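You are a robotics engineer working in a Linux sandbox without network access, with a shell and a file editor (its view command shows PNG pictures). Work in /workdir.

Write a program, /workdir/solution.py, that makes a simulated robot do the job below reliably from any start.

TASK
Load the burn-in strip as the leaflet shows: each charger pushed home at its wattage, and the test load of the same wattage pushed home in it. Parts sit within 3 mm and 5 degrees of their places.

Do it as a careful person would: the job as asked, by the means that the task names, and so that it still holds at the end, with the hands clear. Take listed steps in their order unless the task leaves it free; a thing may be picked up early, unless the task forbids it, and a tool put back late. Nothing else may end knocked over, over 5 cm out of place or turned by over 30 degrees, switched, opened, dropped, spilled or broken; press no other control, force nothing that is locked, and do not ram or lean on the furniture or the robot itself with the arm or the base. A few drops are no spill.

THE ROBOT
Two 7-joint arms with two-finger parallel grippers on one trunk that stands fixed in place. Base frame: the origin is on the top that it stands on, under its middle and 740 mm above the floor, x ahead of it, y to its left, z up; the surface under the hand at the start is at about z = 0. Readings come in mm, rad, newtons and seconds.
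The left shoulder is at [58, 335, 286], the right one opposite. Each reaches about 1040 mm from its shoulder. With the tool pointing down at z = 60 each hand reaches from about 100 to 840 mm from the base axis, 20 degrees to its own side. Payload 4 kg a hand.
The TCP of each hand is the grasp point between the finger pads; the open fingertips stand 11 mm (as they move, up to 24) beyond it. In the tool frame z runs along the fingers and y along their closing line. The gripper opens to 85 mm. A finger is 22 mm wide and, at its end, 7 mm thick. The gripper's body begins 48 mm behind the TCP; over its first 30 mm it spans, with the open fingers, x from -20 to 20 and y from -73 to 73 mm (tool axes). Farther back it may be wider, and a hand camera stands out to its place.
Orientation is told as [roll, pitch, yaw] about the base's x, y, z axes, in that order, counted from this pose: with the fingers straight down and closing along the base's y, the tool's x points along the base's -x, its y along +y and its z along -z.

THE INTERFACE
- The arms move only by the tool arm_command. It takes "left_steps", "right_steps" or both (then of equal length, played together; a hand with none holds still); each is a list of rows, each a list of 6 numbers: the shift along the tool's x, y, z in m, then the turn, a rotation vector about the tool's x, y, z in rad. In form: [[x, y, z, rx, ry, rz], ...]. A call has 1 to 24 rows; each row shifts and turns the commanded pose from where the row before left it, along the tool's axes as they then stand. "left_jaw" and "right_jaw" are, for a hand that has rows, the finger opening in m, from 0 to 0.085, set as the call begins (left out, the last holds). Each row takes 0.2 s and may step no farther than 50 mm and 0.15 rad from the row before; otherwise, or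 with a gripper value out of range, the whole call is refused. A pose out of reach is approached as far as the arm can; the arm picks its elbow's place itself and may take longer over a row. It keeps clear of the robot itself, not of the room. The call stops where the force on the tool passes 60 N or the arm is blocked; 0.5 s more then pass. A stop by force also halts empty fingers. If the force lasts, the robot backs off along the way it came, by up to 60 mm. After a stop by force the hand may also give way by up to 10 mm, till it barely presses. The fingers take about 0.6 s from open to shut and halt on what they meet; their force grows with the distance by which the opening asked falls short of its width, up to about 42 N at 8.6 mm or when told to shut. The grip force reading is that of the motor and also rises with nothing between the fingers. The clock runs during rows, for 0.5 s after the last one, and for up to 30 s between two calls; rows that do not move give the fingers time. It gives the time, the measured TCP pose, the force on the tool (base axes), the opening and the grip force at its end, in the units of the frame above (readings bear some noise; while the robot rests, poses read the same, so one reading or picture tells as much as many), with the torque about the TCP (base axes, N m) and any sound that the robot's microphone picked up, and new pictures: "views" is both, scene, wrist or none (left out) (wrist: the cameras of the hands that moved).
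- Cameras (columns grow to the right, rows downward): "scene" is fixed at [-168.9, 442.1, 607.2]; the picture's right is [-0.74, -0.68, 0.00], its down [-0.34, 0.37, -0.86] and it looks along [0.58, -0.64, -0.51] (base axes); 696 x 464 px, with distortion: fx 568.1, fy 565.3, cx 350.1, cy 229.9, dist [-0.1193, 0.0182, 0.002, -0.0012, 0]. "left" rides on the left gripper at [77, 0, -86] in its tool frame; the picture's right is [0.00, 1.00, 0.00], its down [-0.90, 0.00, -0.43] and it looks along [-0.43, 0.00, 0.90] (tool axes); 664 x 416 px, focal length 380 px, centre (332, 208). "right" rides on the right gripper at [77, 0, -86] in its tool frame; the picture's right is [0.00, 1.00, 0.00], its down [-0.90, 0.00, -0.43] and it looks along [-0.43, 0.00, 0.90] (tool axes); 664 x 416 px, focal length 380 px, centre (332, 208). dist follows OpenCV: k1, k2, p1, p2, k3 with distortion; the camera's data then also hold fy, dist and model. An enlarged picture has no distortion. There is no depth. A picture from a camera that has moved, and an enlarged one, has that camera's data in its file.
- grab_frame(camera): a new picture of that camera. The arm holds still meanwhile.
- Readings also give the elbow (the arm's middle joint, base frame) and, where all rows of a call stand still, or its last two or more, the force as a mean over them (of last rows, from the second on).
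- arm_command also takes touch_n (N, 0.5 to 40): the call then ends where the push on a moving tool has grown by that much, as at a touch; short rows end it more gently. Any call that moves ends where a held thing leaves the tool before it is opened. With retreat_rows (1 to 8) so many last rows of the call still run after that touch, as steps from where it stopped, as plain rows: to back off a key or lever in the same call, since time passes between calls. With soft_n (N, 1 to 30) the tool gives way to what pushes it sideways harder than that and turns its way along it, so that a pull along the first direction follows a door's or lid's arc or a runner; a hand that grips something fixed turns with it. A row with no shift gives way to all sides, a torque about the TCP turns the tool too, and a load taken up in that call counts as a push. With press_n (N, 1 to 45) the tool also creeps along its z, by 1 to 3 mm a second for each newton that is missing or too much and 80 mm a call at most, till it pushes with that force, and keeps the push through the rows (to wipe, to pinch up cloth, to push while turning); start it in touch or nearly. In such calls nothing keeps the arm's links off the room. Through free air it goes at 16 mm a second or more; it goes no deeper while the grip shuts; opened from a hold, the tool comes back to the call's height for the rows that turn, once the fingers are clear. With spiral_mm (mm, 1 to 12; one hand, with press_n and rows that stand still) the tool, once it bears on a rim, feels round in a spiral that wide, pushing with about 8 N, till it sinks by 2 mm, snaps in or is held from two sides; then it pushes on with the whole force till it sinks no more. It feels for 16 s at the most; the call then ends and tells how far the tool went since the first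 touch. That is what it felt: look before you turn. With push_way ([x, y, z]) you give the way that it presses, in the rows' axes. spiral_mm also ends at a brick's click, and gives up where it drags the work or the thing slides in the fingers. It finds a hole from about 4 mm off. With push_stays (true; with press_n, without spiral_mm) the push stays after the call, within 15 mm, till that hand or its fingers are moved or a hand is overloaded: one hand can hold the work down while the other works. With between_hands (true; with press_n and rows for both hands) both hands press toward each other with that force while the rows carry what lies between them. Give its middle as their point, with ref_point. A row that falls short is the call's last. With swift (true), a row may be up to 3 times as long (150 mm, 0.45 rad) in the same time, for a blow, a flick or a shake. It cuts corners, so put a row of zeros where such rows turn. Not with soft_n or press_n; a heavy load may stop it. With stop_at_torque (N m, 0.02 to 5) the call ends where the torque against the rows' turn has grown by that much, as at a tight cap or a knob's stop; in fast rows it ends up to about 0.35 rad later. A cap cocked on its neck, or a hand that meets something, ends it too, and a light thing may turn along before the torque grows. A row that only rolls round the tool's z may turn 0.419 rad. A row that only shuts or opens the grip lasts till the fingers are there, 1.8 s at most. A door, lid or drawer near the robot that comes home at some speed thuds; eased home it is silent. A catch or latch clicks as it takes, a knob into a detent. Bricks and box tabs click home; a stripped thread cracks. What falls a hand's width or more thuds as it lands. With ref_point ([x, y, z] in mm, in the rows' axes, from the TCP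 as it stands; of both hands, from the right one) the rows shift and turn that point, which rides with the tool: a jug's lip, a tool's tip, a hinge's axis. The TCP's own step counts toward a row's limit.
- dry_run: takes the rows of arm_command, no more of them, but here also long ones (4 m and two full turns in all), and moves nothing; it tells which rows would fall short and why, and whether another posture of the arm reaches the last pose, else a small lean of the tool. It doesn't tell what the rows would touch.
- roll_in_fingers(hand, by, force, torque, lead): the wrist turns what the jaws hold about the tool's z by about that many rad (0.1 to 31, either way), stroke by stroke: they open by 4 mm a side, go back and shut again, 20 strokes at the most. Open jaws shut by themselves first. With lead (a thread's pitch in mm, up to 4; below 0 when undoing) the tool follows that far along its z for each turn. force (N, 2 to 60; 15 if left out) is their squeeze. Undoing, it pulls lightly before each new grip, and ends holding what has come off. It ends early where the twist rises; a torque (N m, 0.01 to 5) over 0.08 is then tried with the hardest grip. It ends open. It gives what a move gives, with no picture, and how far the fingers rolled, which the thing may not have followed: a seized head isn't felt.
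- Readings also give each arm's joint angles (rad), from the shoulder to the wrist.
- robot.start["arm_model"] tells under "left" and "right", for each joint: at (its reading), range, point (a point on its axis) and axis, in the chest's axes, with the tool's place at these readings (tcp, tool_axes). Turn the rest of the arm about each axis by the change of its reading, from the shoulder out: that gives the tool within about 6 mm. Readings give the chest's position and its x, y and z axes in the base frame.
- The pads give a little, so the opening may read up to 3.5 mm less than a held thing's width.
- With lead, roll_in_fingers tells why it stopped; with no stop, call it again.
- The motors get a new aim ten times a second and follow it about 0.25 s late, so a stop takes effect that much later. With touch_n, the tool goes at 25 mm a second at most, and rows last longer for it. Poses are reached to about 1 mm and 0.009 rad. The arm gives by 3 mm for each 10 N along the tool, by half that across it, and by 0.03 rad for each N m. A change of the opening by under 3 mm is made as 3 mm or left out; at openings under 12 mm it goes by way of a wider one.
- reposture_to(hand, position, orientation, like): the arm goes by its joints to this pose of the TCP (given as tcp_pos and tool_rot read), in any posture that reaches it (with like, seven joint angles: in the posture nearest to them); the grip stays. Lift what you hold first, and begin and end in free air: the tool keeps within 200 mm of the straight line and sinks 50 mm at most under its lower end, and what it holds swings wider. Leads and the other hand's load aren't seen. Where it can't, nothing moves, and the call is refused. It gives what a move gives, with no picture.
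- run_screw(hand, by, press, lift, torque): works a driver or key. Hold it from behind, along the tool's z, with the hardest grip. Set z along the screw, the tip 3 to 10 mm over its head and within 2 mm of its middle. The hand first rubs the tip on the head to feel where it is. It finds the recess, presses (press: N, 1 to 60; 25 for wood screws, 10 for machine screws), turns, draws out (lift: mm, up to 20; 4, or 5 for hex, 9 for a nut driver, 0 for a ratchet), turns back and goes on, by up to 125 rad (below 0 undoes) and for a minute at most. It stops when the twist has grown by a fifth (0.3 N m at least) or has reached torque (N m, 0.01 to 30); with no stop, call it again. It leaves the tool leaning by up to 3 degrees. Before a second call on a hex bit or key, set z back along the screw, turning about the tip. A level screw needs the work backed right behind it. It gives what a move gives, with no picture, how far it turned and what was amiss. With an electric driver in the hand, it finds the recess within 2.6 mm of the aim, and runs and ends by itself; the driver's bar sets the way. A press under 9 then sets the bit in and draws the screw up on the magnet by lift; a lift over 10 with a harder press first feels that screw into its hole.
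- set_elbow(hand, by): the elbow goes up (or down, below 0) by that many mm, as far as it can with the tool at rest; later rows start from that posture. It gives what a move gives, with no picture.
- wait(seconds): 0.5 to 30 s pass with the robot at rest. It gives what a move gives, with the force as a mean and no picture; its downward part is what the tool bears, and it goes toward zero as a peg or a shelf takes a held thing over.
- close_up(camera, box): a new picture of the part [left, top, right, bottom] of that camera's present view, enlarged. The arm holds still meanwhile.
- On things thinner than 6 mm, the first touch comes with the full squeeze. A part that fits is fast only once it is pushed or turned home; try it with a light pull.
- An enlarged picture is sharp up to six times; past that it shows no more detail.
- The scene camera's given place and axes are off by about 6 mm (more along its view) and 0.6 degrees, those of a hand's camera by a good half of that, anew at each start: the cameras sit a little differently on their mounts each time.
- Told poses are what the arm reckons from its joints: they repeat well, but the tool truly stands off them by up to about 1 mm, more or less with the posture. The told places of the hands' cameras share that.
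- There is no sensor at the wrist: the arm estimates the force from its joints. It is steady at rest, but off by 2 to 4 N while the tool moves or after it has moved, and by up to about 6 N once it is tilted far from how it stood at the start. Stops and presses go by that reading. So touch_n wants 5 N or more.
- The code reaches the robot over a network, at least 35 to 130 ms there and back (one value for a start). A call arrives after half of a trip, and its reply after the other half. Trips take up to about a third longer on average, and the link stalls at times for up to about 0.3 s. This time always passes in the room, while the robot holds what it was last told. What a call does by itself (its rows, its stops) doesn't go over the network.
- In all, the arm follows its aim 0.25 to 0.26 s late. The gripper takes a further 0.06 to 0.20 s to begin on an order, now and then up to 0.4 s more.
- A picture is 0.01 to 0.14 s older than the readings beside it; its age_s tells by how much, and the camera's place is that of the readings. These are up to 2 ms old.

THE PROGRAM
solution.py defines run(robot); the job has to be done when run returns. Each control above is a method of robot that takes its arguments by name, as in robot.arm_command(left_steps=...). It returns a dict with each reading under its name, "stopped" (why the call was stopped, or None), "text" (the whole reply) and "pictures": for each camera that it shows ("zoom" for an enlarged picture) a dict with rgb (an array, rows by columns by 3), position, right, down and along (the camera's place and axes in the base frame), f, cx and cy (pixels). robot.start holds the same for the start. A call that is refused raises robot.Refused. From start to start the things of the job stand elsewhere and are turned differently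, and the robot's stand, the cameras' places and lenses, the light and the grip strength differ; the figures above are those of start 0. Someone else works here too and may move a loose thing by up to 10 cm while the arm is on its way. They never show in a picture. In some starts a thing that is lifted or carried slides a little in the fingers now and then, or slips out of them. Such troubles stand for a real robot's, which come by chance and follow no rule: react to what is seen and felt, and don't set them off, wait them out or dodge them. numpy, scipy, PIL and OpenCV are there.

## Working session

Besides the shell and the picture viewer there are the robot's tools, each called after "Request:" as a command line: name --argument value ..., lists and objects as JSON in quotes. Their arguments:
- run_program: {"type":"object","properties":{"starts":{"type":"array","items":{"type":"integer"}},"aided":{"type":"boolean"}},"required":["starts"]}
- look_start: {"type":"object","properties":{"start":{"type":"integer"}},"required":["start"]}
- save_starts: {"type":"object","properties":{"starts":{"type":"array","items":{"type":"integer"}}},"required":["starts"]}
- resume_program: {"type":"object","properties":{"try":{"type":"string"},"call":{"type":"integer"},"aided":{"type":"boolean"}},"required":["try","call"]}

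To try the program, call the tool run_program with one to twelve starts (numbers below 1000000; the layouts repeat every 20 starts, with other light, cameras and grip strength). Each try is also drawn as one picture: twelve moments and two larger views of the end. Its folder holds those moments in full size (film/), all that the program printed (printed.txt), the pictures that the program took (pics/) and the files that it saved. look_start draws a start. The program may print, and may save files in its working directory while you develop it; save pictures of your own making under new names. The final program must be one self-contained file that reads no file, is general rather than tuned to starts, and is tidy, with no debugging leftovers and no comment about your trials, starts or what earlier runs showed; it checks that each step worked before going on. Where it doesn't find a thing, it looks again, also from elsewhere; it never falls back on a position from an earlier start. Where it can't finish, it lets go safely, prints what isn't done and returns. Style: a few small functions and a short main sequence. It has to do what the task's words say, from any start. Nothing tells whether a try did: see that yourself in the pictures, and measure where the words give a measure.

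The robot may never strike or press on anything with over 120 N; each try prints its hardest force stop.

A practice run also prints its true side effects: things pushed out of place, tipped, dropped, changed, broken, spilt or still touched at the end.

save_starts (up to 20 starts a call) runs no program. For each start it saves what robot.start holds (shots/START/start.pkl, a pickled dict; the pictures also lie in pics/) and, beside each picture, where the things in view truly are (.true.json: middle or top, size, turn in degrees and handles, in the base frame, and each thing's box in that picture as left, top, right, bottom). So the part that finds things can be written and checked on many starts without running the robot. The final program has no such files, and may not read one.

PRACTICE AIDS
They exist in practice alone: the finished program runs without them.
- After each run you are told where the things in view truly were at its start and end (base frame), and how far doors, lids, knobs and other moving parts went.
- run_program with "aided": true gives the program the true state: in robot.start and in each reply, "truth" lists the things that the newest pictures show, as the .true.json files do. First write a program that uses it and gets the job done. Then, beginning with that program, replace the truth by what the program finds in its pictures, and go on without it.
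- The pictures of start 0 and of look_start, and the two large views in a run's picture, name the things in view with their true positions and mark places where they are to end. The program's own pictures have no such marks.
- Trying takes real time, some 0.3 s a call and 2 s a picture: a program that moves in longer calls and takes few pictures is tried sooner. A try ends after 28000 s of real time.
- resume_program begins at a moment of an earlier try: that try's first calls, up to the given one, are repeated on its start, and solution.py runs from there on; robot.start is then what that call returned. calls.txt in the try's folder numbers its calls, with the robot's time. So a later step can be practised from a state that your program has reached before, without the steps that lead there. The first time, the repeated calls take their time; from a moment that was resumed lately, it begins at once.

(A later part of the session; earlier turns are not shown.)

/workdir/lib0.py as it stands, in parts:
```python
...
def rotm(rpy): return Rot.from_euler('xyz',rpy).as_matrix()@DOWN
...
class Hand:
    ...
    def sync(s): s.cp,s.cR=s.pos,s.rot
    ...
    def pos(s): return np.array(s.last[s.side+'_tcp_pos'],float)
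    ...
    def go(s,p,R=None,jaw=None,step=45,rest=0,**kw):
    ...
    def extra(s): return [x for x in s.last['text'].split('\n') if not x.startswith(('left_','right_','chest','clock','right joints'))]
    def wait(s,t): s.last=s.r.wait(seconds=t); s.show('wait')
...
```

```bash
cd /workdir; python3 - <<'E'
import pickle
for s in range(20):
    d=pickle.load(open(f'shots/{s}/start.pkl','rb'))
    print(s,[round(x,1) for x in d['left_joint angles']],[round(x,1) for x in d['right_joint angles']])
E
cat >> lib0.py <<'E'
import builtins
_f=None
def print(*a):
    global _f
    _f=_f or open('out.txt','w')
    builtins.print(*a,file=_f,flush=True)
E
cat lib0.py > solution.py; cat >> solution.py <<'E'
def run(robot):
    L=Hand(robot,'left');R=Hand(robot,'right');up=np.array([0,0,1.])
    L.go([350,450,330])
    R.go([300,-150,330],[0,0,0])
    r=robot.dry_run(right_steps=[[0.09,-0.2,0.25,0,0,0],[0,0,0,0,0,-1.5],[-0.2,0,0,0,0,0],[0,0,0,0,0,5.0]]);print(r)
    r=robot.dry_run(right_steps=[[-0.1,0,0.1,0,0,0]]);print(r)
    c=np.array([388,-150,0.])
    def T(n):
        r=robot.grab_frame(camera='right');print('   TRUE',[(t['name'],t['centre'],t['yaw'],t['tilt']) for t in r['truth'] if t['name'].startswith((n+' ','burn-in strip'))])
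    def probe(sock,H,off,n):
        R.go(sock+(H-6+12)*up+off,rest=2)
        p=R.cp.copy()
        R.go(p-30*up,step=3,touch_n=8);print('  TOUCH',off,'tip depth',sock[2]+H-6-R.pos[2],R.pos-p)
        R.wait(0.5)
    for k,(n,y,flip) in enumerate([('white',95,0),('gold',-104,0),('black',275,1),('red',-272,1)]):
        j=k%2;print('=====',n)
        top=np.array([262,-150+y,[73,66][j]]);sock=np.array([396,-30-60*(k//2),[54,96][j]]);H=[58,51][j]
        yaw=[-np.pi/2,0][j];ori=rotm([0,0.2*j*(1-flip),yaw]);way=(ori.T@-up).tolist()
        g=top-6*up
        R.go([*top[:2],200],ori,jaw=[52,42][j]);R.go(g,step=25,rest=1);R.go(g,jaw=0);R.go(g+25*up,step=8);R.go([*top[:2],205])
        if flip:
            R.go(R.cp,[0,0,yaw-1.5]);R.go(R.cp,[0,0,yaw-np.pi])
        R.go([*sock[:2],205],rest=2);T(n)
        for off in ([3,0,0],[2,0,0],[1,0,0],[-1,0,0],[-2,0,0],[0,2,0],[0,1,0],[0,-1,0],[0,-2,0],[0,0,0]) if not flip else [[0,0,0]]:
            probe(sock,H,np.array(off),n)
            if any(off): R.go(R.cp+12*up,step=6)
        if flip:
            R.go(R.cp,press_n=45,push_way=way,rest=10);print('  depth',sock[2]+H-6-R.pos[2]);T(n)
        else:
            for i in range(12):
                R.go(R.cp-2*up,rest=2);print('  depth',sock[2]+H-6-R.pos[2],R.extra())
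                if R.last['right_ft_force'][2]>46 or 'snap' in R.last['text']:break
            T(n)
        R.sync() if flip else R.go(R.pos)
        R.go(R.cp,jaw=[48,38][j]);R.go([*R.cp[:2],205],step=20,rest=1);T(n);R.sync()
        if flip: R.go(R.cp,[0,0,yaw-1.5]);R.go(R.cp,[0,0,yaw])
E
```

```text
0 [-0.3, 0.4, -1.1, 1.5, 0.4, 1.4, 2.4] [-0.6, 0.6, -1.3, 1.6, 0.6, 1.4, 2.4]
1 [0.5, 0.4, -0.2, 1.1, 0.1, 1.6, 2.5] [-0.8, 0.6, -1.5, 1.5, 0.6, 1.6, 2.5]
2 [0.1, 0.4, -0.6, 1.4, 0.2, 1.4, 2.4] [-0.7, 0.5, -1.3, 1.4, 0.5, 1.5, 2.5]
3 [0.1, 0.4, -0.6, 1.4, 0.2, 1.4, 2.4] [-0.7, 0.5, -1.6, 1.5, 0.5, 1.6, 2.3]
4 [0.5, 0.5, 1.3, 1.6, -0.5, 1.4, -2.3] [0.4, 0.2, -0.3, 1.6, 0.1, 1.4, 2.4]
5 [2.3, -0.7, 1.2, 1.8, 0.7, 1.6, 2.0] [-0.0, 0.4, -0.7, 1.5, 0.2, 1.4, 2.4]
6 [0.7, 0.5, -0.0, 1.0, 0.0, 1.7, 2.4] [0.4, 0.2, 1.0, 1.6, -0.2, 1.4, -2.5]
7 [0.1, 0.4, -0.6, 1.5, 0.2, 1.3, 2.4] [-0.7, 0.5, -1.4, 1.5, 0.5, 1.6, 2.5]
8 [0.5, 0.4, 1.1, 1.3, -0.4, 1.6, -2.6] [0.7, 0.3, -0.1, 1.5, 0.0, 1.3, 2.4]
9 [-0.1, 0.3, -0.7, 1.6, 0.2, 1.3, 2.5] [-0.3, 0.3, -0.9, 1.5, 0.2, 1.5, 2.6]
10 [-0.0, 0.2, -0.5, 1.6, 0.1, 1.4, 2.6] [-0.6, 0.4, -1.3, 1.6, 0.4, 1.5, 2.4]
11 [0.5, 0.4, -0.2, 1.1, 0.1, 1.6, 2.5] [0.6, 0.5, 1.3, 1.5, -0.4, 1.5, -2.5]
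12 [0.4, 0.5, 0.9, 1.5, -0.4, 1.4, -2.6] [0.7, 0.3, -0.1, 1.4, 0.0, 1.4, 2.4]
13 [0.2, 0.6, -0.6, 1.2, 0.3, 1.4, 2.5] [0.4, 0.5, 1.1, 1.3, -0.4, 1.6, -2.5]
14 [-0.3, 0.6, -0.8, 1.4, 0.4, 1.3, 2.6] [-0.4, 0.6, -1.1, 1.4, 0.5, 1.5, 2.4]
15 [0.1, 0.4, -0.6, 1.5, 0.2, 1.3, 2.4] [-0.6, 0.3, -1.3, 1.5, 0.3, 1.5, 2.5]
16 [0.0, 0.2, -0.5, 1.5, 0.1, 1.5, 2.7] [-0.2, 0.3, -0.8, 1.6, 0.3, 1.3, 2.5]
17 [0.5, 0.2, -0.3, 1.5, 0.1, 1.4, 2.4] [0.7, 0.4, 1.3, 1.5, -0.4, 1.5, -2.5]
18 [0.1, 0.4, -0.6, 1.4, 0.2, 1.4, 2.4] [-0.6, 0.6, -1.4, 1.4, 0.6, 1.6, 2.4]
19 [0.1, 0.5, 0.7, 1.4, -0.3, 1.3, -2.5] [0.2, 0.4, -0.5, 1.5, 0.2, 1.3, 2.4]
```

Request:
run_program --starts '[7]' --aided true

```text
start 7: the program ran to its end; ended at 226 s after 162 calls; force stops 0; side effects: none; picture: runs/008_start7/film.png
truly, at the start (base frame, mm): white charger middle [262.0, -55.0, 44.0], turned -90.0 degrees; gold test load middle [262.0, -254.0, 41.0], turned -90.0 degrees; black charger middle [262.0, 125.0, 44.0], turned -90.0 degrees; red test load middle [262.0, -422.0, 41.0], turned -90.0 degrees; blue charger middle [262.0, -115.0, 44.0], turned -90.0 degrees; silver test load middle [262.0, -198.0, 41.0], turned -90.0 degrees; pink charger middle [262.0, 5.0, 44.0], turned -90.0 degrees; purple test load middle [262.0, -366.0, 41.0], turned -90.0 degrees; green charger middle [262.0, 65.0, 44.0], turned -90.0 degrees; orange test load middle [262.0, -310.0, 41.0], turned -90.0 degrees; burn-in leaflet middle [589.0, -110.0, 133.0], turned -86.0 degrees; burn-in strip middle [388.0, -150.0, 33.0], turned -90.0 degrees; burn-in pallet middle [330.0, -150.0, 16.0], turned -90.0 degrees; blue t-shirt middle [306.0, 453.0, 44.0], its own corners (two of the hem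, then the upper outer ends) [[213.0, 445.0, 3.0], [317.0, 471.0, 2.0], [226.0, 328.0, 12.0], [239.0, 512.0, 1.0]], the middle of its top edge [416.0, 422.0, 4.0], 12% lying open
truly, at the end (base frame, mm): white charger middle [396.0, -30.0, 68.0], turned -90.0 degrees; gold test load middle [397.0, -30.0, 113.0], turned -90.0 degrees; black charger middle [396.0, -90.0, 67.0], turned 90.0 degrees; red test load middle [396.0, -90.0, 113.0], turned 90.0 degrees; blue charger middle [262.0, -115.0, 44.0], turned -90.0 degrees; silver test load middle [262.0, -198.0, 41.0], turned -90.0 degrees; pink charger middle [262.0, 5.0, 44.0], turned -90.0 degrees; purple test load middle [262.0, -366.0, 41.0], turned -90.0 degrees; green charger middle [262.0, 65.0, 44.0], turned -90.0 degrees; orange test load middle [262.0, -310.0, 41.0], turned -90.0 degrees; burn-in strip middle [388.0, -150.0, 33.0], turned -90.0 degrees; burn-in pallet middle [330.0, -150.0, 16.0], turned -90.0 degrees; burn-in leaflet middle [589.0, -110.0, 133.0], turned -86.0 degrees; blue t-shirt middle [306.0, 453.0, 44.0], its own corners (two of the hem, then the upper outer ends) [[213.0, 445.0, 3.0], [317.0, 471.0, 2.0], [226.0, 328.0, 12.0], [239.0, 512.0, 1.0]], the middle of its top edge [416.0, 422.0, 4.0], 12% lying open
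```

```bash
cd /workdir; f=$(ls -d runs/*_start7 | tail -1)/out.txt; sed -n 3,4p $f | cut -c1-1500; grep -E 'TOUCH|====|TRUE|depth|^wait|snap' $f | sed -e 's/wait cmd.*err/   w/; s/ o [0-9].*//' | cut -c1-200 | awk '/TOUCH/{printf "%s",$0;next}{print}' | tail -n +2; grep -m1 -A1 'touch' $f | cut -c1-600
```

```text
{'stopped': None, 'text': 'right hand would fall short: row 1, 2, 3 (row 1: joint 4 at its end (1 is at the shoulder); short by 72.0 mm and 0.0 rad; another posture of the arm reaches the last pose)', 'right hand would fall short': 'row 1, 2, 3 (row 1: joint 4 at its end (1 is at the shoulder); short by 72.0 mm and 0.0 rad; another posture of the arm reaches the last pose)', 'truth': [{'name': 'white charger', 'centre': [262.0, -55.0, 44.0], 'size': [30.0, 32.0, 58.0], 'yaw': -90.0, 'tilt': 0, 'foot_top_z': [15.0, 73.0]}, {'name': 'gold test load', 'centre': [262.0, -254.0, 41.0], 'size': [24.0, 15.0, 51.0], 'yaw': -90.0, 'tilt': 0, 'foot_top_z': [15.0, 66.0]}, {'name': 'black charger', 'centre': [262.0, 125.0, 44.0], 'size': [30.0, 32.0, 58.0], 'yaw': -90.0, 'tilt': 0, 'foot_top_z': [15.0, 73.0]}, {'name': 'red test load', 'centre': [262.0, -422.0, 41.0], 'size': [24.0, 15.0, 51.0], 'yaw': -90.0, 'tilt': 0, 'foot_top_z': [15.0, 66.0]}, {'name': 'blue charger', 'centre': [262.0, -115.0, 44.0], 'size': [30.0, 32.0, 58.0], 'yaw': -90.0, 'tilt': 0, 'foot_top_z': [15.0, 73.0]}, {'name': 'silver test load', 'centre': [262.0, -198.0, 41.0], 'size': [24.0, 15.0, 51.0], 'yaw': -90.0, 'tilt': 0, 'foot_top_z': [15.0, 66.0]}, {'name': 'pink charger', 'centre': [262.0, 5.0, 44.0], 'size': [30.0, 32.0, 58.0], 'yaw': -90.0, 'tilt': 0, 'foot_top_z': [15.0, 73.0]}, {'name': 'purple test load', 'centre': [262.0, -366.0, 41.0], 'size': [24.0, 15.0, 51.0], 'yaw': -90.0, 'tilt':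 0, 'foot_top_z':
{'stopped': None, 'text': 'every row is in reach', 'every row is in reach': '', 'truth': [{'name': 'white charger', 'centre': [262.0, -55.0, 44.0], 'size': [30.0, 32.0, 58.0], 'yaw': -90.0, 'tilt': 0, 'foot_top_z': [15.0, 73.0]}, {'name': 'gold test load', 'centre': [262.0, -254.0, 41.0], 'size': [24.0, 15.0, 51.0], 'yaw': -90.0, 'tilt': 0, 'foot_top_z': [15.0, 66.0]}, {'name': 'black charger', 'centre': [262.0, 125.0, 44.0], 'size': [30.0, 32.0, 58.0], 'yaw': -90.0, 'tilt': 0, 'foot_top_z': [15.0, 73.0]}, {'name': 'red test load', 'centre': [262.0, -422.0, 41.0], 'size': [24.0, 15.0, 51.0], 'yaw': -90.0, 'tilt': 0, 'foot_top_z': [15.0, 66.0]}, {'name': 'blue charger', 'centre': [262.0, -115.0, 44.0], 'size': [30.0, 32.0, 58.0], 'yaw': -90.0, 'tilt': 0, 'foot_top_z': [15.0, 73.0]}, {'name': 'silver test load', 'centre': [262.0, -198.0, 41.0], 'size': [24.0, 15.0, 51.0], 'yaw': -90.0, 'tilt': 0, 'foot_top_z': [15.0, 66.0]}, {'name': 'pink charger', 'centre': [262.0, 5.0, 44.0], 'size': [30.0, 32.0, 58.0], 'yaw': -90.0, 'tilt': 0, 'foot_top_z': [15.0, 73.0]}, {'name': 'purple test load', 'centre': [262.0, -366.0, 41.0], 'size': [24.0, 15.0, 51.0], 'yaw': -90.0, 'tilt': 0, 'foot_top_z': [15.0, 66.0]}, {'name': 'green charger', 'centre': [262.0, 65.0, 44.0], 'size': [30.0, 32.0, 58.0], 'yaw': -90.0, 'tilt': 0, 'foot_top_z': [15.0, 73.0]}, {'name': 'orange test load', 'centre': [262.0, -310.0, 41.0], 'size': [24.0, 15.0, 51.0], 'yaw': -90.0, 'tilt': 0, 'foot_top_z': [15.0, 66.0]},
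   TRUE [('white charger', [395.0, -29.0, 182.0], -90.0, 0), ('burn-in strip', [388.0, -150.0, 33.0], -90.0, 0)]
  TOUCH [3 0 0] tip depth -1.2999999999999972 [ -0.4   0.3 -10.7]   w [ 0.1 -0.1  0. ] [0. 0. 0.] F [0.4, 0.9, -0.3]
  TOUCH [2 0 0] tip depth -1.2999999999999972 [  0.4   0.3 -10.7]   w [ 0.1 -0.1  0. ] [0. 0. 0.] F [0.8, 0.4, -0.5]
  TOUCH [1 0 0] tip depth 3.700000000000003 [ -0.7  -0.3 -15.7]   w [0.  0.  0.1] [0. 0. 0.] F [0.2, -0.5, -0.4]
  TOUCH [-1  0  0] tip depth 3.5 [  0.9  -0.3 -15.5]   w [0.1 0.  0. ] [ 0.  1. -2.] F [0.4, 0.4, -0.8]
  TOUCH [-2  0  0] tip depth -1.2999999999999972 [ -0.8  -0.1 -10.7]   w [0.1 0.1 0. ] [0. 0. 0.] F [0.7, -0.7, -0.8]
  TOUCH [0 2 0] tip depth -5.900000000000006 [ 0.   0.4 -6.1]   w [0.1 0.  0. ] [0. 0. 0.] F [1.3, 0.6, -0.3]
  TOUCH [0 1 0] tip depth -1.0 [  0.2  -1.2 -11. ]   w [0.  0.1 0.5] [0. 0. 0.] F [1.7, 0.1, -1.8]
  TOUCH [ 0 -1  0] tip depth -1.2000000000000028 [  0.    1.  -10.8]   w [0. 0. 0.] [0. 0. 0.] F [0.7, 0.4, -0.2]
  TOUCH [ 0 -2  0] tip depth -5.799999999999997 [-0.2 -0.1 -6.2]   w [0.1 0.1 0. ] [0. 0. 0.] F [0.0, 0.3, -0.1]
  TOUCH [0 0 0] tip depth -0.7999999999999972 [  0.2  -0.1 -11.2]   w [0.  0.  0.1] [0. 0. 0.] F [-0.8, 0.8, -1.4]
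  depth -0.9000000000000057 []
  depth -0.9000000000000057 []
  depth -0.5 []
  depth 3.299999999999997 []
  depth 3.5999999999999943 []
  depth 4.200000000000003 []
  depth 4.400000000000006 []
  depth 4.799999999999997 []
  depth 5.0 []
  depth 5.400000000000006 []
  depth 9.799999999999997 ['heard: snap']
   TRUE [('white charger', [396.0, -29.0, 67.0], -90.0, 1), ('burn-in strip', [388.0, -150.0, 33.0], -90.0, 0)]
   TRUE [('white charger', [396.0, -29.0, 67.0], -90.0, 1), ('burn-in strip', [388.0, -150.0, 33.0], -90.0, 0)]
===== gold
   TRUE [('gold test load', [397.0, -31.0, 185.0], -90.0, 1), ('burn-in strip', [388.0, -150.0, 33.0], -90.0, 0)]
  TOUCH [3 0 0] tip depth -0.19999999999998863 [ -0.6  -0.1 -11.8]   w [0. 0. 0.] [0. 0. 0.] F [0.0, 0.9, -0.6]
  TOUCH [2 0 0] tip depth -0.09999999999999432 [ -0.1  -0.4 -11.9]   w [0. 0. 0.] [0. 0. 0.] F [0.3, 0.9, -0.5]
  TOUCH [1 0 0] tip depth 0.09999999999999432 [ -0.1   0.1 -12.1]   w [0.  0.1 0. ] [0. 0. 0.] F [0.5, 0.9, -1.2]
  TOUCH [-1  0  0] tip depth 3.5 [ -0.3   0.5 -15.5]   w [ 0.1 -0.2  0. ] [ 3. -0.  1.] F [-0.1, 3.0, -4.3]
  TOUCH [-2  0  0] tip depth 3.5 [  0.4   0.2 -15.5]   w [-0.1  0.   0. ] [0. 0. 0.] F [0.0, 1.3, -3.1]
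  TOUCH [0 2 0] tip depth -0.09999999999999432 [  0.2  -0.7 -11.9]   w [0. 0. 0.] [0. 0. 0.] F [0.7, 0.4, -1.3]
  TOUCH [0 1 0] tip depth 0.8000000000000114 [ -0.8  -0.2 -12.8]   w [0.1 0.2 0.4] [0. 0. 0.] F [0.3, -0.1, -0.5]
  TOUCH [ 0 -1  0] tip depth 3.0999999999999943 [ -0.3   0.8 -15.1]   w [ 0.  -0.1  0. ] [ 0.  2. -0.] F [-0.6, 2.9, -4.2]
  TOUCH [ 0 -2  0] tip depth -0.5 [  0.9  -0.8 -11.5]   w [0.1 0.2 0. ] [-1. -1.  0.] F [0.6, -0.1, 0.1]
  TOUCH [0 0 0] tip depth 3.0 [ -0.5   0.3 -15. ]   w [0.1 0.  0. ] [-2.  0.  0.] F [-0.2, 0.5, -3.9]
  depth 3.0 []
  depth 3.0 []
  depth 3.0999999999999943 []
  depth 4.0 []
  depth 4.800000000000011 []
  depth 4.800000000000011 []
  depth 8.599999999999994 ['heard: snap']
   TRUE [('gold test load', [398.0, -29.0, 113.0], -90.0, 0), ('burn-in strip', [388.0, -150.0, 33.0], -90.0, 0)]
   TRUE [('gold test load', [398.0, -30.0, 113.0], -90.0, 0), ('burn-in strip', [388.0, -150.0, 33.0], -90.0, 0)]
===== black
   TRUE [('black charger', [396.0, -91.0, 182.0], 90.0, 0), ('burn-in strip', [388.0, -150.0, 33.0], -90.0, 0)]
  TOUCH [0 0 0] tip depth 7.700000000000003 [  0.1   1.  -19.7]   w [-0.1 -0.2  0. ] [ 4. -2. -0.] F [2.3, 3.5, -6.7]
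['heard: snap']
  depth 17.299999999999997
   TRUE [('black charger', [397.0, -90.0, 67.0], 90.0, 0), ('burn-in strip', [388.0, -150.0, 33.0], -90.0, 0)]
   TRUE [('black charger', [396.0, -90.0, 67.0], 90.0, 0), ('burn-in strip', [388.0, -150.0, 33.0], -90.0, 0)]
===== red
   TRUE [('red test load', [395.0, -89.0, 184.0], 90.0, 1), ('burn-in strip', [388.0, -150.0, 33.0], -90.0, 0)]
  TOUCH [0 0 0] tip depth 0.5 [  1.4   0.7 -12.5]   w [-0.1 -0.1  0.3] [-0. -2. -0.] F [2.0, 1.8, -0.4]
['heard: snap']
  depth 21.099999999999994
   TRUE [('red test load', [396.0, -89.0, 112.0], 90.0, 0), ('burn-in strip', [388.0, -150.0, 33.0], -90.0, 0)]
   TRUE [('red test load', [396.0, -90.0, 113.0], 90.0, 0), ('burn-in strip', [388.0, -150.0, 33.0], -90.0, 0)]
```

```bash
cd /workdir && ls -la && cat lib0.py && cat solution.py && ls runs
```

```text
total 56
drwxr-xr-x  6 agent agent 4096 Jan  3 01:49 .
drwxr-xr-x 22 root  root  4096 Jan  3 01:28 ..
-rw-r--r--  1 agent agent 2597 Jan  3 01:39 g1.py
-rw-r--r--  1 agent agent 2760 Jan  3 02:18 lib0.py
-rw-r--r--  1 agent agent  680 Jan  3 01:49 lm.py
-rw-r--r--  1 agent agent  176 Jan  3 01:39 m0.npy
-rw-r--r--  1 agent agent  761 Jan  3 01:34 mont.py
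-rw-r--r--  1 agent agent  944 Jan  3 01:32 ov.py
drwxr-xr-x  2 agent agent 4096 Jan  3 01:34 pics
drwxr-xr-x 19 agent agent 4096 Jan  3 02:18 runs
drwxr-xr-x 22 agent agent 4096 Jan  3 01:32 shots
-rw-r--r--  1 agent agent 4868 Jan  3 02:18 solution.py
drwxr-xr-x  3 agent agent 4096 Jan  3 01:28 start0
import numpy as np, pickle
from scipy.spatial.transform import Rotation as Rot
np.set_printoptions(suppress=True,precision=3,linewidth=200)
DOWN=np.diag([-1.,1,-1])
def rotm(rpy): return Rot.from_euler('xyz',rpy).as_matrix()@DOWN
LOG=[]
class Hand:
    def __init__(s,robot,side):
        s.r=robot;s.side=side;s.last=robot.start;s.sync()
    def sync(s): s.cp,s.cR=s.pos,s.rot
    @property
    def pos(s): return np.array(s.last[s.side+'_tcp_pos'],float)
    @property
    def rot(s): return rotm(s.last[s.side+'_tool_rot'])
    def rows(s,p,R1,step=45,n=None):
        p0,R0=s.cp,s.cR;p=np.array(p,float)
        rv=Rot.from_matrix(R0.T@R1).as_rotvec()
        n=n or max(1,int(np.ceil(max(np.linalg.norm(p-p0)/step,np.linalg.norm(rv)/0.14))))
        out=[]
        for i in range(n):
            R=R0@Rot.from_rotvec(rv*i/n).as_matrix()
            out.append([*(R.T@(p-p0)/n/1000),*(rv/n)])
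        return [[float(v) for v in r] for r in out]
    def show(s,tag):
        l=s.last
        print(tag,'cmd',np.round(s.cp,1),'err',np.round(s.pos-s.cp,1),np.round(Rot.from_matrix(s.rot@s.cR.T).as_rotvec()*1000),'F',l[s.side+'_ft_force'],'o',l[s.side+'_opening'],l[s.side+'_grip_force'],l['stopped'],'t',l['clock'],np.round(l[s.side+'_joint angles'],2))
    def go(s,p,R=None,jaw=None,step=45,rest=0,**kw):
        R=s.cR if R is None else (rotm(R) if np.ndim(R)==1 else R)
        rows=s.rows(p,R,step)+[[0.]*6]*rest
        while rows:
            a={s.side+'_steps':rows[:24]};rows=rows[24:]
            if jaw is not None:a[s.side+'_jaw']=jaw/1000
            s.last=s.r.arm_command(**a,**kw)
            if s.last['stopped']:break
        s.cp,s.cR=np.array(p,float),R
        s.show('go')
        if s.last['stopped'] or 'press_n' in kw: print(s.extra()); s.sync()
        return s.last
    def extra(s): return [x for x in s.last['text'].split('\n') if not x.startswith(('left_','right_','chest','clock','right joints'))]
    def wait(s,t): s.last=s.r.wait(seconds=t); s.show('wait')
    def pic(s,tag,at=None,zoom=1):
        if at is None: r=s.r.grab_frame(camera=s.side); p=r['pictures'][s.side]
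        else:
            c=s.rot.T@(np.array(at)-s.pos)-[77,0,-86]
            z=c@[-.43,0,.903];u=332+379.6*c[1]/z;v=208+379.6*(c@[-.903,0,-.43])/z
            w,h=332/zoom,208/zoom;u=np.clip(u,w,664-w);v=np.clip(v,h,416-h)
            r=s.r.close_up(camera=s.side,box=[float(u-w),float(v-h),float(u+w),float(v+h)]);p=r['pictures']['zoom']
        LOG.append(dict(tag=tag,pic=p,pos=s.pos,rot=s.rot,truth=r.get('truth'),opening=s.last[s.side+'_opening']))
        return r
def save(): pickle.dump(LOG,open('log.pkl','wb'))
import builtins
_f=None
def print(*a):
    global _f
    _f=_f or open('out.txt','w')
    builtins.print(*a,file=_f,flush=True)
import numpy as np, pickle
from scipy.spatial.transform import Rotation as Rot
np.set_printoptions(suppress=True,precision=3,linewidth=200)
DOWN=np.diag([-1.,1,-1])
def rotm(rpy): return Rot.from_euler('xyz',rpy).as_matrix()@DOWN
LOG=[]
class Hand:
    def __init__(s,robot,side):
        s.r=robot;s.side=side;s.last=robot.start;s.sync()
    def sync(s): s.cp,s.cR=s.pos,s.rot
    @property
    def pos(s): return np.array(s.last[s.side+'_tcp_pos'],float)
    @property
    def rot(s): return rotm(s.last[s.side+'_tool_rot'])
    def rows(s,p,R1,step=45,n=None):
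        p0,R0=s.cp,s.cR;p=np.array(p,float)
        rv=Rot.from_matrix(R0.T@R1).as_rotvec()
        n=n or max(1,int(np.ceil(max(np.linalg.norm(p-p0)/step,np.linalg.norm(rv)/0.14))))
        out=[]
        for i in range(n):
            R=R0@Rot.from_rotvec(rv*i/n).as_matrix()
            out.append([*(R.T@(p-p0)/n/1000),*(rv/n)])
        return [[float(v) for v in r] for r in out]
    def show(s,tag):
        l=s.last
        print(tag,'cmd',np.round(s.cp,1),'err',np.round(s.pos-s.cp,1),np.round(Rot.from_matrix(s.rot@s.cR.T).as_rotvec()*1000),'F',l[s.side+'_ft_force'],'o',l[s.side+'_opening'],l[s.side+'_grip_force'],l['stopped'],'t',l['clock'],np.round(l[s.side+'_joint angles'],2))
    def go(s,p,R=None,jaw=None,step=45,rest=0,**kw):
        R=s.cR if R is None else (rotm(R) if np.ndim(R)==1 else R)
        rows=s.rows(p,R,step)+[[0.]*6]*rest
        while rows:
            a={s.side+'_steps':rows[:24]};rows=rows[24:]
            if jaw is not None:a[s.side+'_jaw']=jaw/1000
            s.last=s.r.arm_command(**a,**kw)
            if s.last['stopped']:break
        s.cp,s.cR=np.array(p,float),R
        s.show('go')
        if s.last['stopped'] or 'press_n' in kw: print(s.extra()); s.sync()
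        return s.last
    def extra(s): return [x for x in s.last['text'].split('\n') if not x.startswith(('left_','right_','chest','clock','right joints'))]
    def wait(s,t): s.last=s.r.wait(seconds=t); s.show('wait')
    def pic(s,tag,at=None,zoom=1):
        if at is None: r=s.r.grab_frame(camera=s.side); p=r['pictures'][s.side]
        else:
            c=s.rot.T@(np.array(at)-s.pos)-[77,0,-86]
            z=c@[-.43,0,.903];u=332+379.6*c[1]/z;v=208+379.6*(c@[-.903,0,-.43])/z
            w,h=332/zoom,208/zoom;u=np.clip(u,w,664-w);v=np.clip(v,h,416-h)
            r=s.r.close_up(camera=s.side,box=[float(u-w),float(v-h),float(u+w),float(v+h)]);p=r['pictures']['zoom']
        LOG.append(dict(tag=tag,pic=p,pos=s.pos,rot=s.rot,truth=r.get('truth'),opening=s.last[s.side+'_opening']))
        return r
def save(): pickle.dump(LOG,open('log.pkl','wb'))
import builtins
_f=None
def print(*a):
    global _f
    _f=_f or open('out.txt','w')
    builtins.print(*a,file=_f,flush=True)
def run(robot):
    L=Hand(robot,'left');R=Hand(robot,'right');up=np.array([0,0,1.])
    L.go([350,450,330])
    R.go([300,-150,330],[0,0,0])
    r=robot.dry_run(right_steps=[[0.09,-0.2,0.25,0,0,0],[0,0,0,0,0,-1.5],[-0.2,0,0,0,0,0],[0,0,0,0,0,5.0]]);print(r)
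    r=robot.dry_run(right_steps=[[-0.1,0,0.1,0,0,0]]);print(r)
    c=np.array([388,-150,0.])
    def T(n):
        r=robot.grab_frame(camera='right');print('   TRUE',[(t['name'],t['centre'],t['yaw'],t['tilt']) for t in r['truth'] if t['name'].startswith((n+' ','burn-in strip'))])
    def probe(sock,H,off,n):
        R.go(sock+(H-6+12)*up+off,rest=2)
        p=R.cp.copy()
        R.go(p-30*up,step=3,touch_n=8);print('  TOUCH',off,'tip depth',sock[2]+H-6-R.pos[2],R.pos-p)
        R.wait(0.5)
    for k,(n,y,flip) in enumerate([('white',95,0),('gold',-104,0),('black',275,1),('red',-272,1)]):
        j=k%2;print('=====',n)
        top=np.array([262,-150+y,[73,66][j]]);sock=np.array([396,-30-60*(k//2),[54,96][j]]);H=[58,51][j]
        yaw=[-np.pi/2,0][j];ori=rotm([0,0.2*j*(1-flip),yaw]);way=(ori.T@-up).tolist()
        g=top-6*up
        R.go([*top[:2],200],ori,jaw=[52,42][j]);R.go(g,step=25,rest=1);R.go(g,jaw=0);R.go(g+25*up,step=8);R.go([*top[:2],205])
        if flip:
            R.go(R.cp,[0,0,yaw-1.5]);R.go(R.cp,[0,0,yaw-np.pi])
        R.go([*sock[:2],205],rest=2);T(n)
        for off in ([3,0,0],[2,0,0],[1,0,0],[-1,0,0],[-2,0,0],[0,2,0],[0,1,0],[0,-1,0],[0,-2,0],[0,0,0]) if not flip else [[0,0,0]]:
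            probe(sock,H,np.array(off),n)
            if any(off): R.go(R.cp+12*up,step=6)
        if flip:
            R.go(R.cp,press_n=45,push_way=way,rest=10);print('  depth',sock[2]+H-6-R.pos[2]);T(n)
        else:
            for i in range(12):
                R.go(R.cp-2*up,rest=2);print('  depth',sock[2]+H-6-R.pos[2],R.extra())
                if R.last['right_ft_force'][2]>46 or 'snap' in R.last['text']:break
            T(n)
        R.sync() if flip else R.go(R.pos)
        R.go(R.cp,jaw=[48,38][j]);R.go([*R.cp[:2],205],step=20,rest=1);T(n);R.sync()
        if flip: R.go(R.cp,[0,0,yaw-1.5]);R.go(R.cp,[0,0,yaw])
002_start1
004_start0
005_start0
006_start0
007_start1
007_start10
007_start11
007_start12
007_start2
007_start3
007_start4
007_start5
007_start6
007_start7
007_start8
007_start9
008_start7
```

```bash
cd /workdir && cat g1.py && cat lm.py && cat mont.py && ls shots/0 shots/0/pics && cat shots/0/pics/*right*.true.json | head -120
```

```text
import pickle,numpy as np,cv2
from lib0 import *
from scipy.optimize import least_squares
L=pickle.load(open('runs/005_start0/log.pkl','rb'))
def camR(p): return np.array([p['right'],p['down'],p['along']],float).T
def proj(p,X,m=np.zeros(6)):
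    R=camR(p);c=p['position']+R@m[:3];R=R@Rot.from_rotvec(m[3:]).as_matrix()
    q=(np.atleast_2d(X)-c)@R
    return q[:,:2]/q[:,2:]*p['f']+[p['cx'],p['cy']]
obs=[]
for e in L:
    if e['tag'] not in('strip','s2'):continue
    p=e['pic'];g=cv2.cvtColor(p['rgb'],cv2.COLOR_RGB2GRAY).astype(np.float32)
    for k in range(5):
        X=np.array([397,-150+60*(k-2),54.]);uv=proj(p,X)[0]
        sc=p['f']/np.linalg.norm(X-p['position']);r=int(17*sc)
        if not(r<uv[0]<664-r and r*.8<uv[1]<416-r*.8):continue
        x0,y0=int(uv[0]-r),max(0,int(uv[1]-r));w=g[y0:y0+2*r,x0:x0+2*r]
        ks=int(6*sc)|1
        cl=cv2.morphologyEx(cv2.GaussianBlur(w,(0,0),.7),cv2.MORPH_CLOSE,np.ones((ks,ks)));d=1-w/cl
        n,lab,st,ce=cv2.connectedComponentsWithStats((d>0.25).astype(np.uint8))
        c=[ce[i]+[x0,y0] for i in range(1,n) if 12<st[i,4]/sc**2<45]
        if len(c)==2: obs.append((p,k,np.array(c)+0.5))
        print(e['tag'],k,len(c),np.round(st[1:,4]/sc**2,1))
def res(v):
    m=v[:6];o=[]
    for p,k,c in obs:
        X=np.array([[v[6]+v[9]*(k-2)*60,v[7]+v[10]*(k-2)+s*v[11],v[8]] for s in(-1,1)]);uv=proj(p,X,m)
        if np.abs(uv-c).sum()>np.abs(uv[::-1]-c).sum():uv=uv[::-1]
        o.append((uv-c).ravel()*np.linalg.norm(X[0]-p['position'])/p['f'])
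    return np.concatenate(o)
s=least_squares(res,[0]*6+[397,-150,54,0,60,6.35]);print(s.x,res(s.x).std());print(res(s.x).reshape(-1,4))
np.save('m0.npy',s.x[:6])
m=s.x[:6]
def rect(p,c,z,half,ppm):
    xs=np.arange(-half[0],half[0],1/ppm)+.5/ppm;ys=np.arange(-half[1],half[1],1/ppm)+.5/ppm
    X,Y=np.meshgrid(c[0]-xs,c[1]-ys,indexing='ij');uv=proj(p,np.c_[X.ravel(),Y.ravel(),X.ravel()*0+z],m).reshape(*X.shape,2).astype(np.float32)-.5
    im=cv2.remap(p['rgb'],uv[...,0],uv[...,1],cv2.INTER_CUBIC)[...,::-1].copy()
    for t in np.arange(-half[0],half[0]+1,5): cv2.line(im,(0,int((t+half[0])*ppm)),(8,int((t+half[0])*ppm)),(0,255,255))
    for t in np.arange(-half[1],half[1]+1,5): cv2.line(im,(int((t+half[1])*ppm),0),(int((t+half[1])*ppm),8),(0,255,255))
    return im
ims=[rect(e['pic'],s.x[6:8],54,(30,30),10) for e in L if e['tag']=='s2'][1:3]
ims+=[rect(e['pic'],(262,-55),73,(20,20),15) for e in L if e['tag']=='white']
ims+=[rect(e['pic'],(262,-254),66,(15,15),20) for e in L if e['tag']=='gold']
cv2.imwrite('pics/a.png',np.vstack([np.hstack(ims[0::2]),np.hstack(ims[1::2])]))
import sys,pickle,cv2,numpy as np,re
def sheet(ims,out,cols,k=1.0):
    ims=[cv2.resize(i,None,fx=k,fy=k,interpolation=cv2.INTER_AREA) for i in ims]
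    while len(ims)%cols: ims.append(np.zeros_like(ims[0]))
    cv2.imwrite(out,np.vstack([np.hstack(ims[i:i+cols]) for i in range(0,len(ims),cols)]))
if __name__=='__main__':
    pat,cols,k=sys.argv[1],int(sys.argv[2]),float(sys.argv[3]);ims=[]
    for f in sys.argv[4:]:
        for e in pickle.load(open(f,'rb')):
            if re.search(pat,e['tag']):
                i=e['pic']['rgb'][...,::-1].copy();cv2.putText(i,f.split('/')[1][4:]+' '+e['tag'],(3,22),0,0.8,(0,255,255),2);ims.append(i)
    sheet(ims,'pics/a.png',cols,k)
import sys,cv2,numpy as np
def mont(files,out,cols=2,rot=False,size=None):
    ims=[cv2.imread(f) for f in files]
    size=size or (ims[0].shape[1],ims[0].shape[0])
    ims=[cv2.resize(i,size,interpolation=cv2.INTER_AREA) for i in ims]
    if rot: ims=[i[::-1,::-1].copy() for i in ims]
    for i,f in zip(ims,files): cv2.putText(i,f.split('/')[-1][:-4],(3,14),0,0.5,(0,255,255),1)
    while len(ims)%cols: ims.append(np.zeros_like(ims[0]))
    cv2.imwrite(out,np.vstack([np.hstack(ims[i:i+cols]) for i in range(0,len(ims),cols)]))
if __name__=='__main__':
    a=sys.argv[1:]; rot='-r' in a; a=[x for x in a if x!='-r']
    size=None
    if a[0].startswith('-s'): k=float(a[0][2:]); size=(int(664*k),int(416*k)); a=a[1:]
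    mont(a[2:],a[0],int(a[1]),rot,size)
shots/0:
pics
start.pkl

shots/0/pics:
000_left.json
000_left.png
000_left.true.json
000_right.json
000_right.png
000_right.true.json
000_scene.json
000_scene.png
000_scene.true.json
{"time_s": 0.0, "things": [{"name": "white charger", "centre": [262.0, -55.0, 44.0], "size": [30.0, 32.0, 58.0], "yaw": -90.0, "tilt": 0, "foot_top_z": [15.0, 73.0]}, {"name": "gold test load", "centre": [262.0, -254.0, 41.0], "size": [24.0, 15.0, 51.0], "yaw": -90.0, "tilt": 0, "foot_top_z": [15.0, 66.0]}, {"name": "black charger", "centre": [262.0, 125.0, 44.0], "size": [30.0, 32.0, 58.0], "yaw": -90.0, "tilt": 0, "foot_top_z": [15.0, 73.0]}, {"name": "red test load", "centre": [262.0, -422.0, 41.0], "size": [24.0, 15.0, 51.0], "yaw": -90.0, "tilt": 0, "foot_top_z": [15.0, 66.0]}, {"name": "blue charger", "centre": [262.0, -115.0, 44.0], "size": [30.0, 32.0, 58.0], "yaw": -90.0, "tilt": 0, "foot_top_z": [15.0, 73.0]}, {"name": "silver test load", "centre": [262.0, -198.0, 41.0], "size": [24.0, 15.0, 51.0], "yaw": -90.0, "tilt": 0, "foot_top_z": [15.0, 66.0]}, {"name": "pink charger", "centre": [262.0, 5.0, 44.0], "size": [30.0, 32.0, 58.0], "yaw": -90.0, "tilt": 0, "foot_top_z": [15.0, 73.0]}, {"name": "purple test load", "centre": [262.0, -366.0, 41.0], "size": [24.0, 15.0, 51.0], "yaw": -90.0, "tilt": 0, "foot_top_z": [15.0, 66.0]}, {"name": "green charger", "centre": [262.0, 65.0, 44.0], "size": [30.0, 32.0, 58.0], "yaw": -90.0, "tilt": 0, "foot_top_z": [15.0, 73.0]}, {"name": "orange test load", "centre": [262.0, -310.0, 41.0], "size": [24.0, 15.0, 51.0], "yaw": -90.0, "tilt": 0, "foot_top_z": [15.0, 66.0]}, {"name": "burn-in leaflet", "centre": [588.0, -238.0, 133.0], "size": [420.0, 193.0, 265.0], "yaw": -93.0, "tilt": 0, "foot_top_z": [0.0, 265.0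], "box": [14, 128, 664, 416]}, {"name": "burn-in strip", "centre": [388.0, -150.0, 33.0], "size": [320.0, 80.0, 42.0], "yaw": -90.0, "tilt": 0, "foot_top_z": [12.0, 54.0], "box": [269, 0, 664, 73]}, {"name": "burn-in pallet", "centre": [330.0, -150.0, 16.0], "size": [620.0, 230.0, 31.0], "yaw": -90.0, "tilt": 0, "foot_top_z": [0.0, 31.0], "box": [85, 0, 664, 90]}, {"name": "blue t-shirt", "centre": [306.0, 453.0, 44.0], "corners": [[217.0, 524.0, 3.0], [240.0, 308.0, 7.0], [415.0, 382.0, 10.0], [370.0, 528.0, 62.0]], "top_z": 144.0, "own_corners": [[213.0, 445.0, 3.0], [317.0, 471.0, 2.0], [226.0, 328.0, 12.0], [239.0, 512.0, 1.0]], "lies_open": 0.12, "neck": [416.0, 422.0, 4.0]}, {"name": "parts bin", "centre": [625.0, -600.0, 63.0], "size": [150.0, 235.0, 125.0], "yaw": -90.0, "tilt": 0, "foot_top_z": [0.0, 125.0], "handles": [[511.0, -600.0, 65.0]], "box": [0, 160, 87, 414]}]}
```

```bash
cd /workdir && python3 -c "
import pickle
L=pickle.load(open('runs/005_start0/log.pkl','rb'))
print([(e['tag'],e['pos'].round(0).tolist()) for e in L])
L=pickle.load(open('runs/007_start1/log.pkl','rb'))
print([(e['tag']) for e in L])
"; python3 lm.py '.' 4 0.6 runs/005_start0/log.pkl
```

```text
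[('strip', [388.0, -151.0, 200.0]), ('strip', [388.0, -150.0, 130.0]), ('s2', [388.0, -150.0, 130.0]), ('strip', [388.0, -150.0, 130.0]), ('s2', [388.0, -150.0, 130.0]), ('strip', [387.0, -150.0, 130.0]), ('s2', [387.0, -150.0, 130.0]), ('strip', [388.0, -150.0, 130.0]), ('s2', [388.0, -150.0, 130.0]), ('ch', [262.0, -54.0, 130.0]), ('white', [262.0, -54.0, 130.0]), ('ch', [262.0, -54.0, 131.0]), ('white', [262.0, -54.0, 131.0]), ('ld', [262.0, -253.0, 130.0]), ('gold', [262.0, -253.0, 130.0]), ('ld', [262.0, -254.0, 130.0]), ('gold', [262.0, -254.0, 130.0])]
['all', 'white_pre', 'white_grip', 'white_wide', 'white_hand', 'white_done', 'gold_pre', 'gold_grip', 'gold_wide', 'gold_hand', 'gold_done', 'black_pre', 'black_grip', 'black_wide', 'black_hand', 'black_done', 'red_pre', 'red_grip', 'red_wide', 'red_hand', 'red_done', 'blue_pre', 'blue_grip', 'blue_lost', 'pink_pre', 'pink_grip', 'pink_lost', 'green_pre', 'green_grip', 'green_wide', 'green_hand', 'green_done', 'orange_pre', 'orange_grip', 'orange_wide', 'orange_hand', 'orange_done']
```

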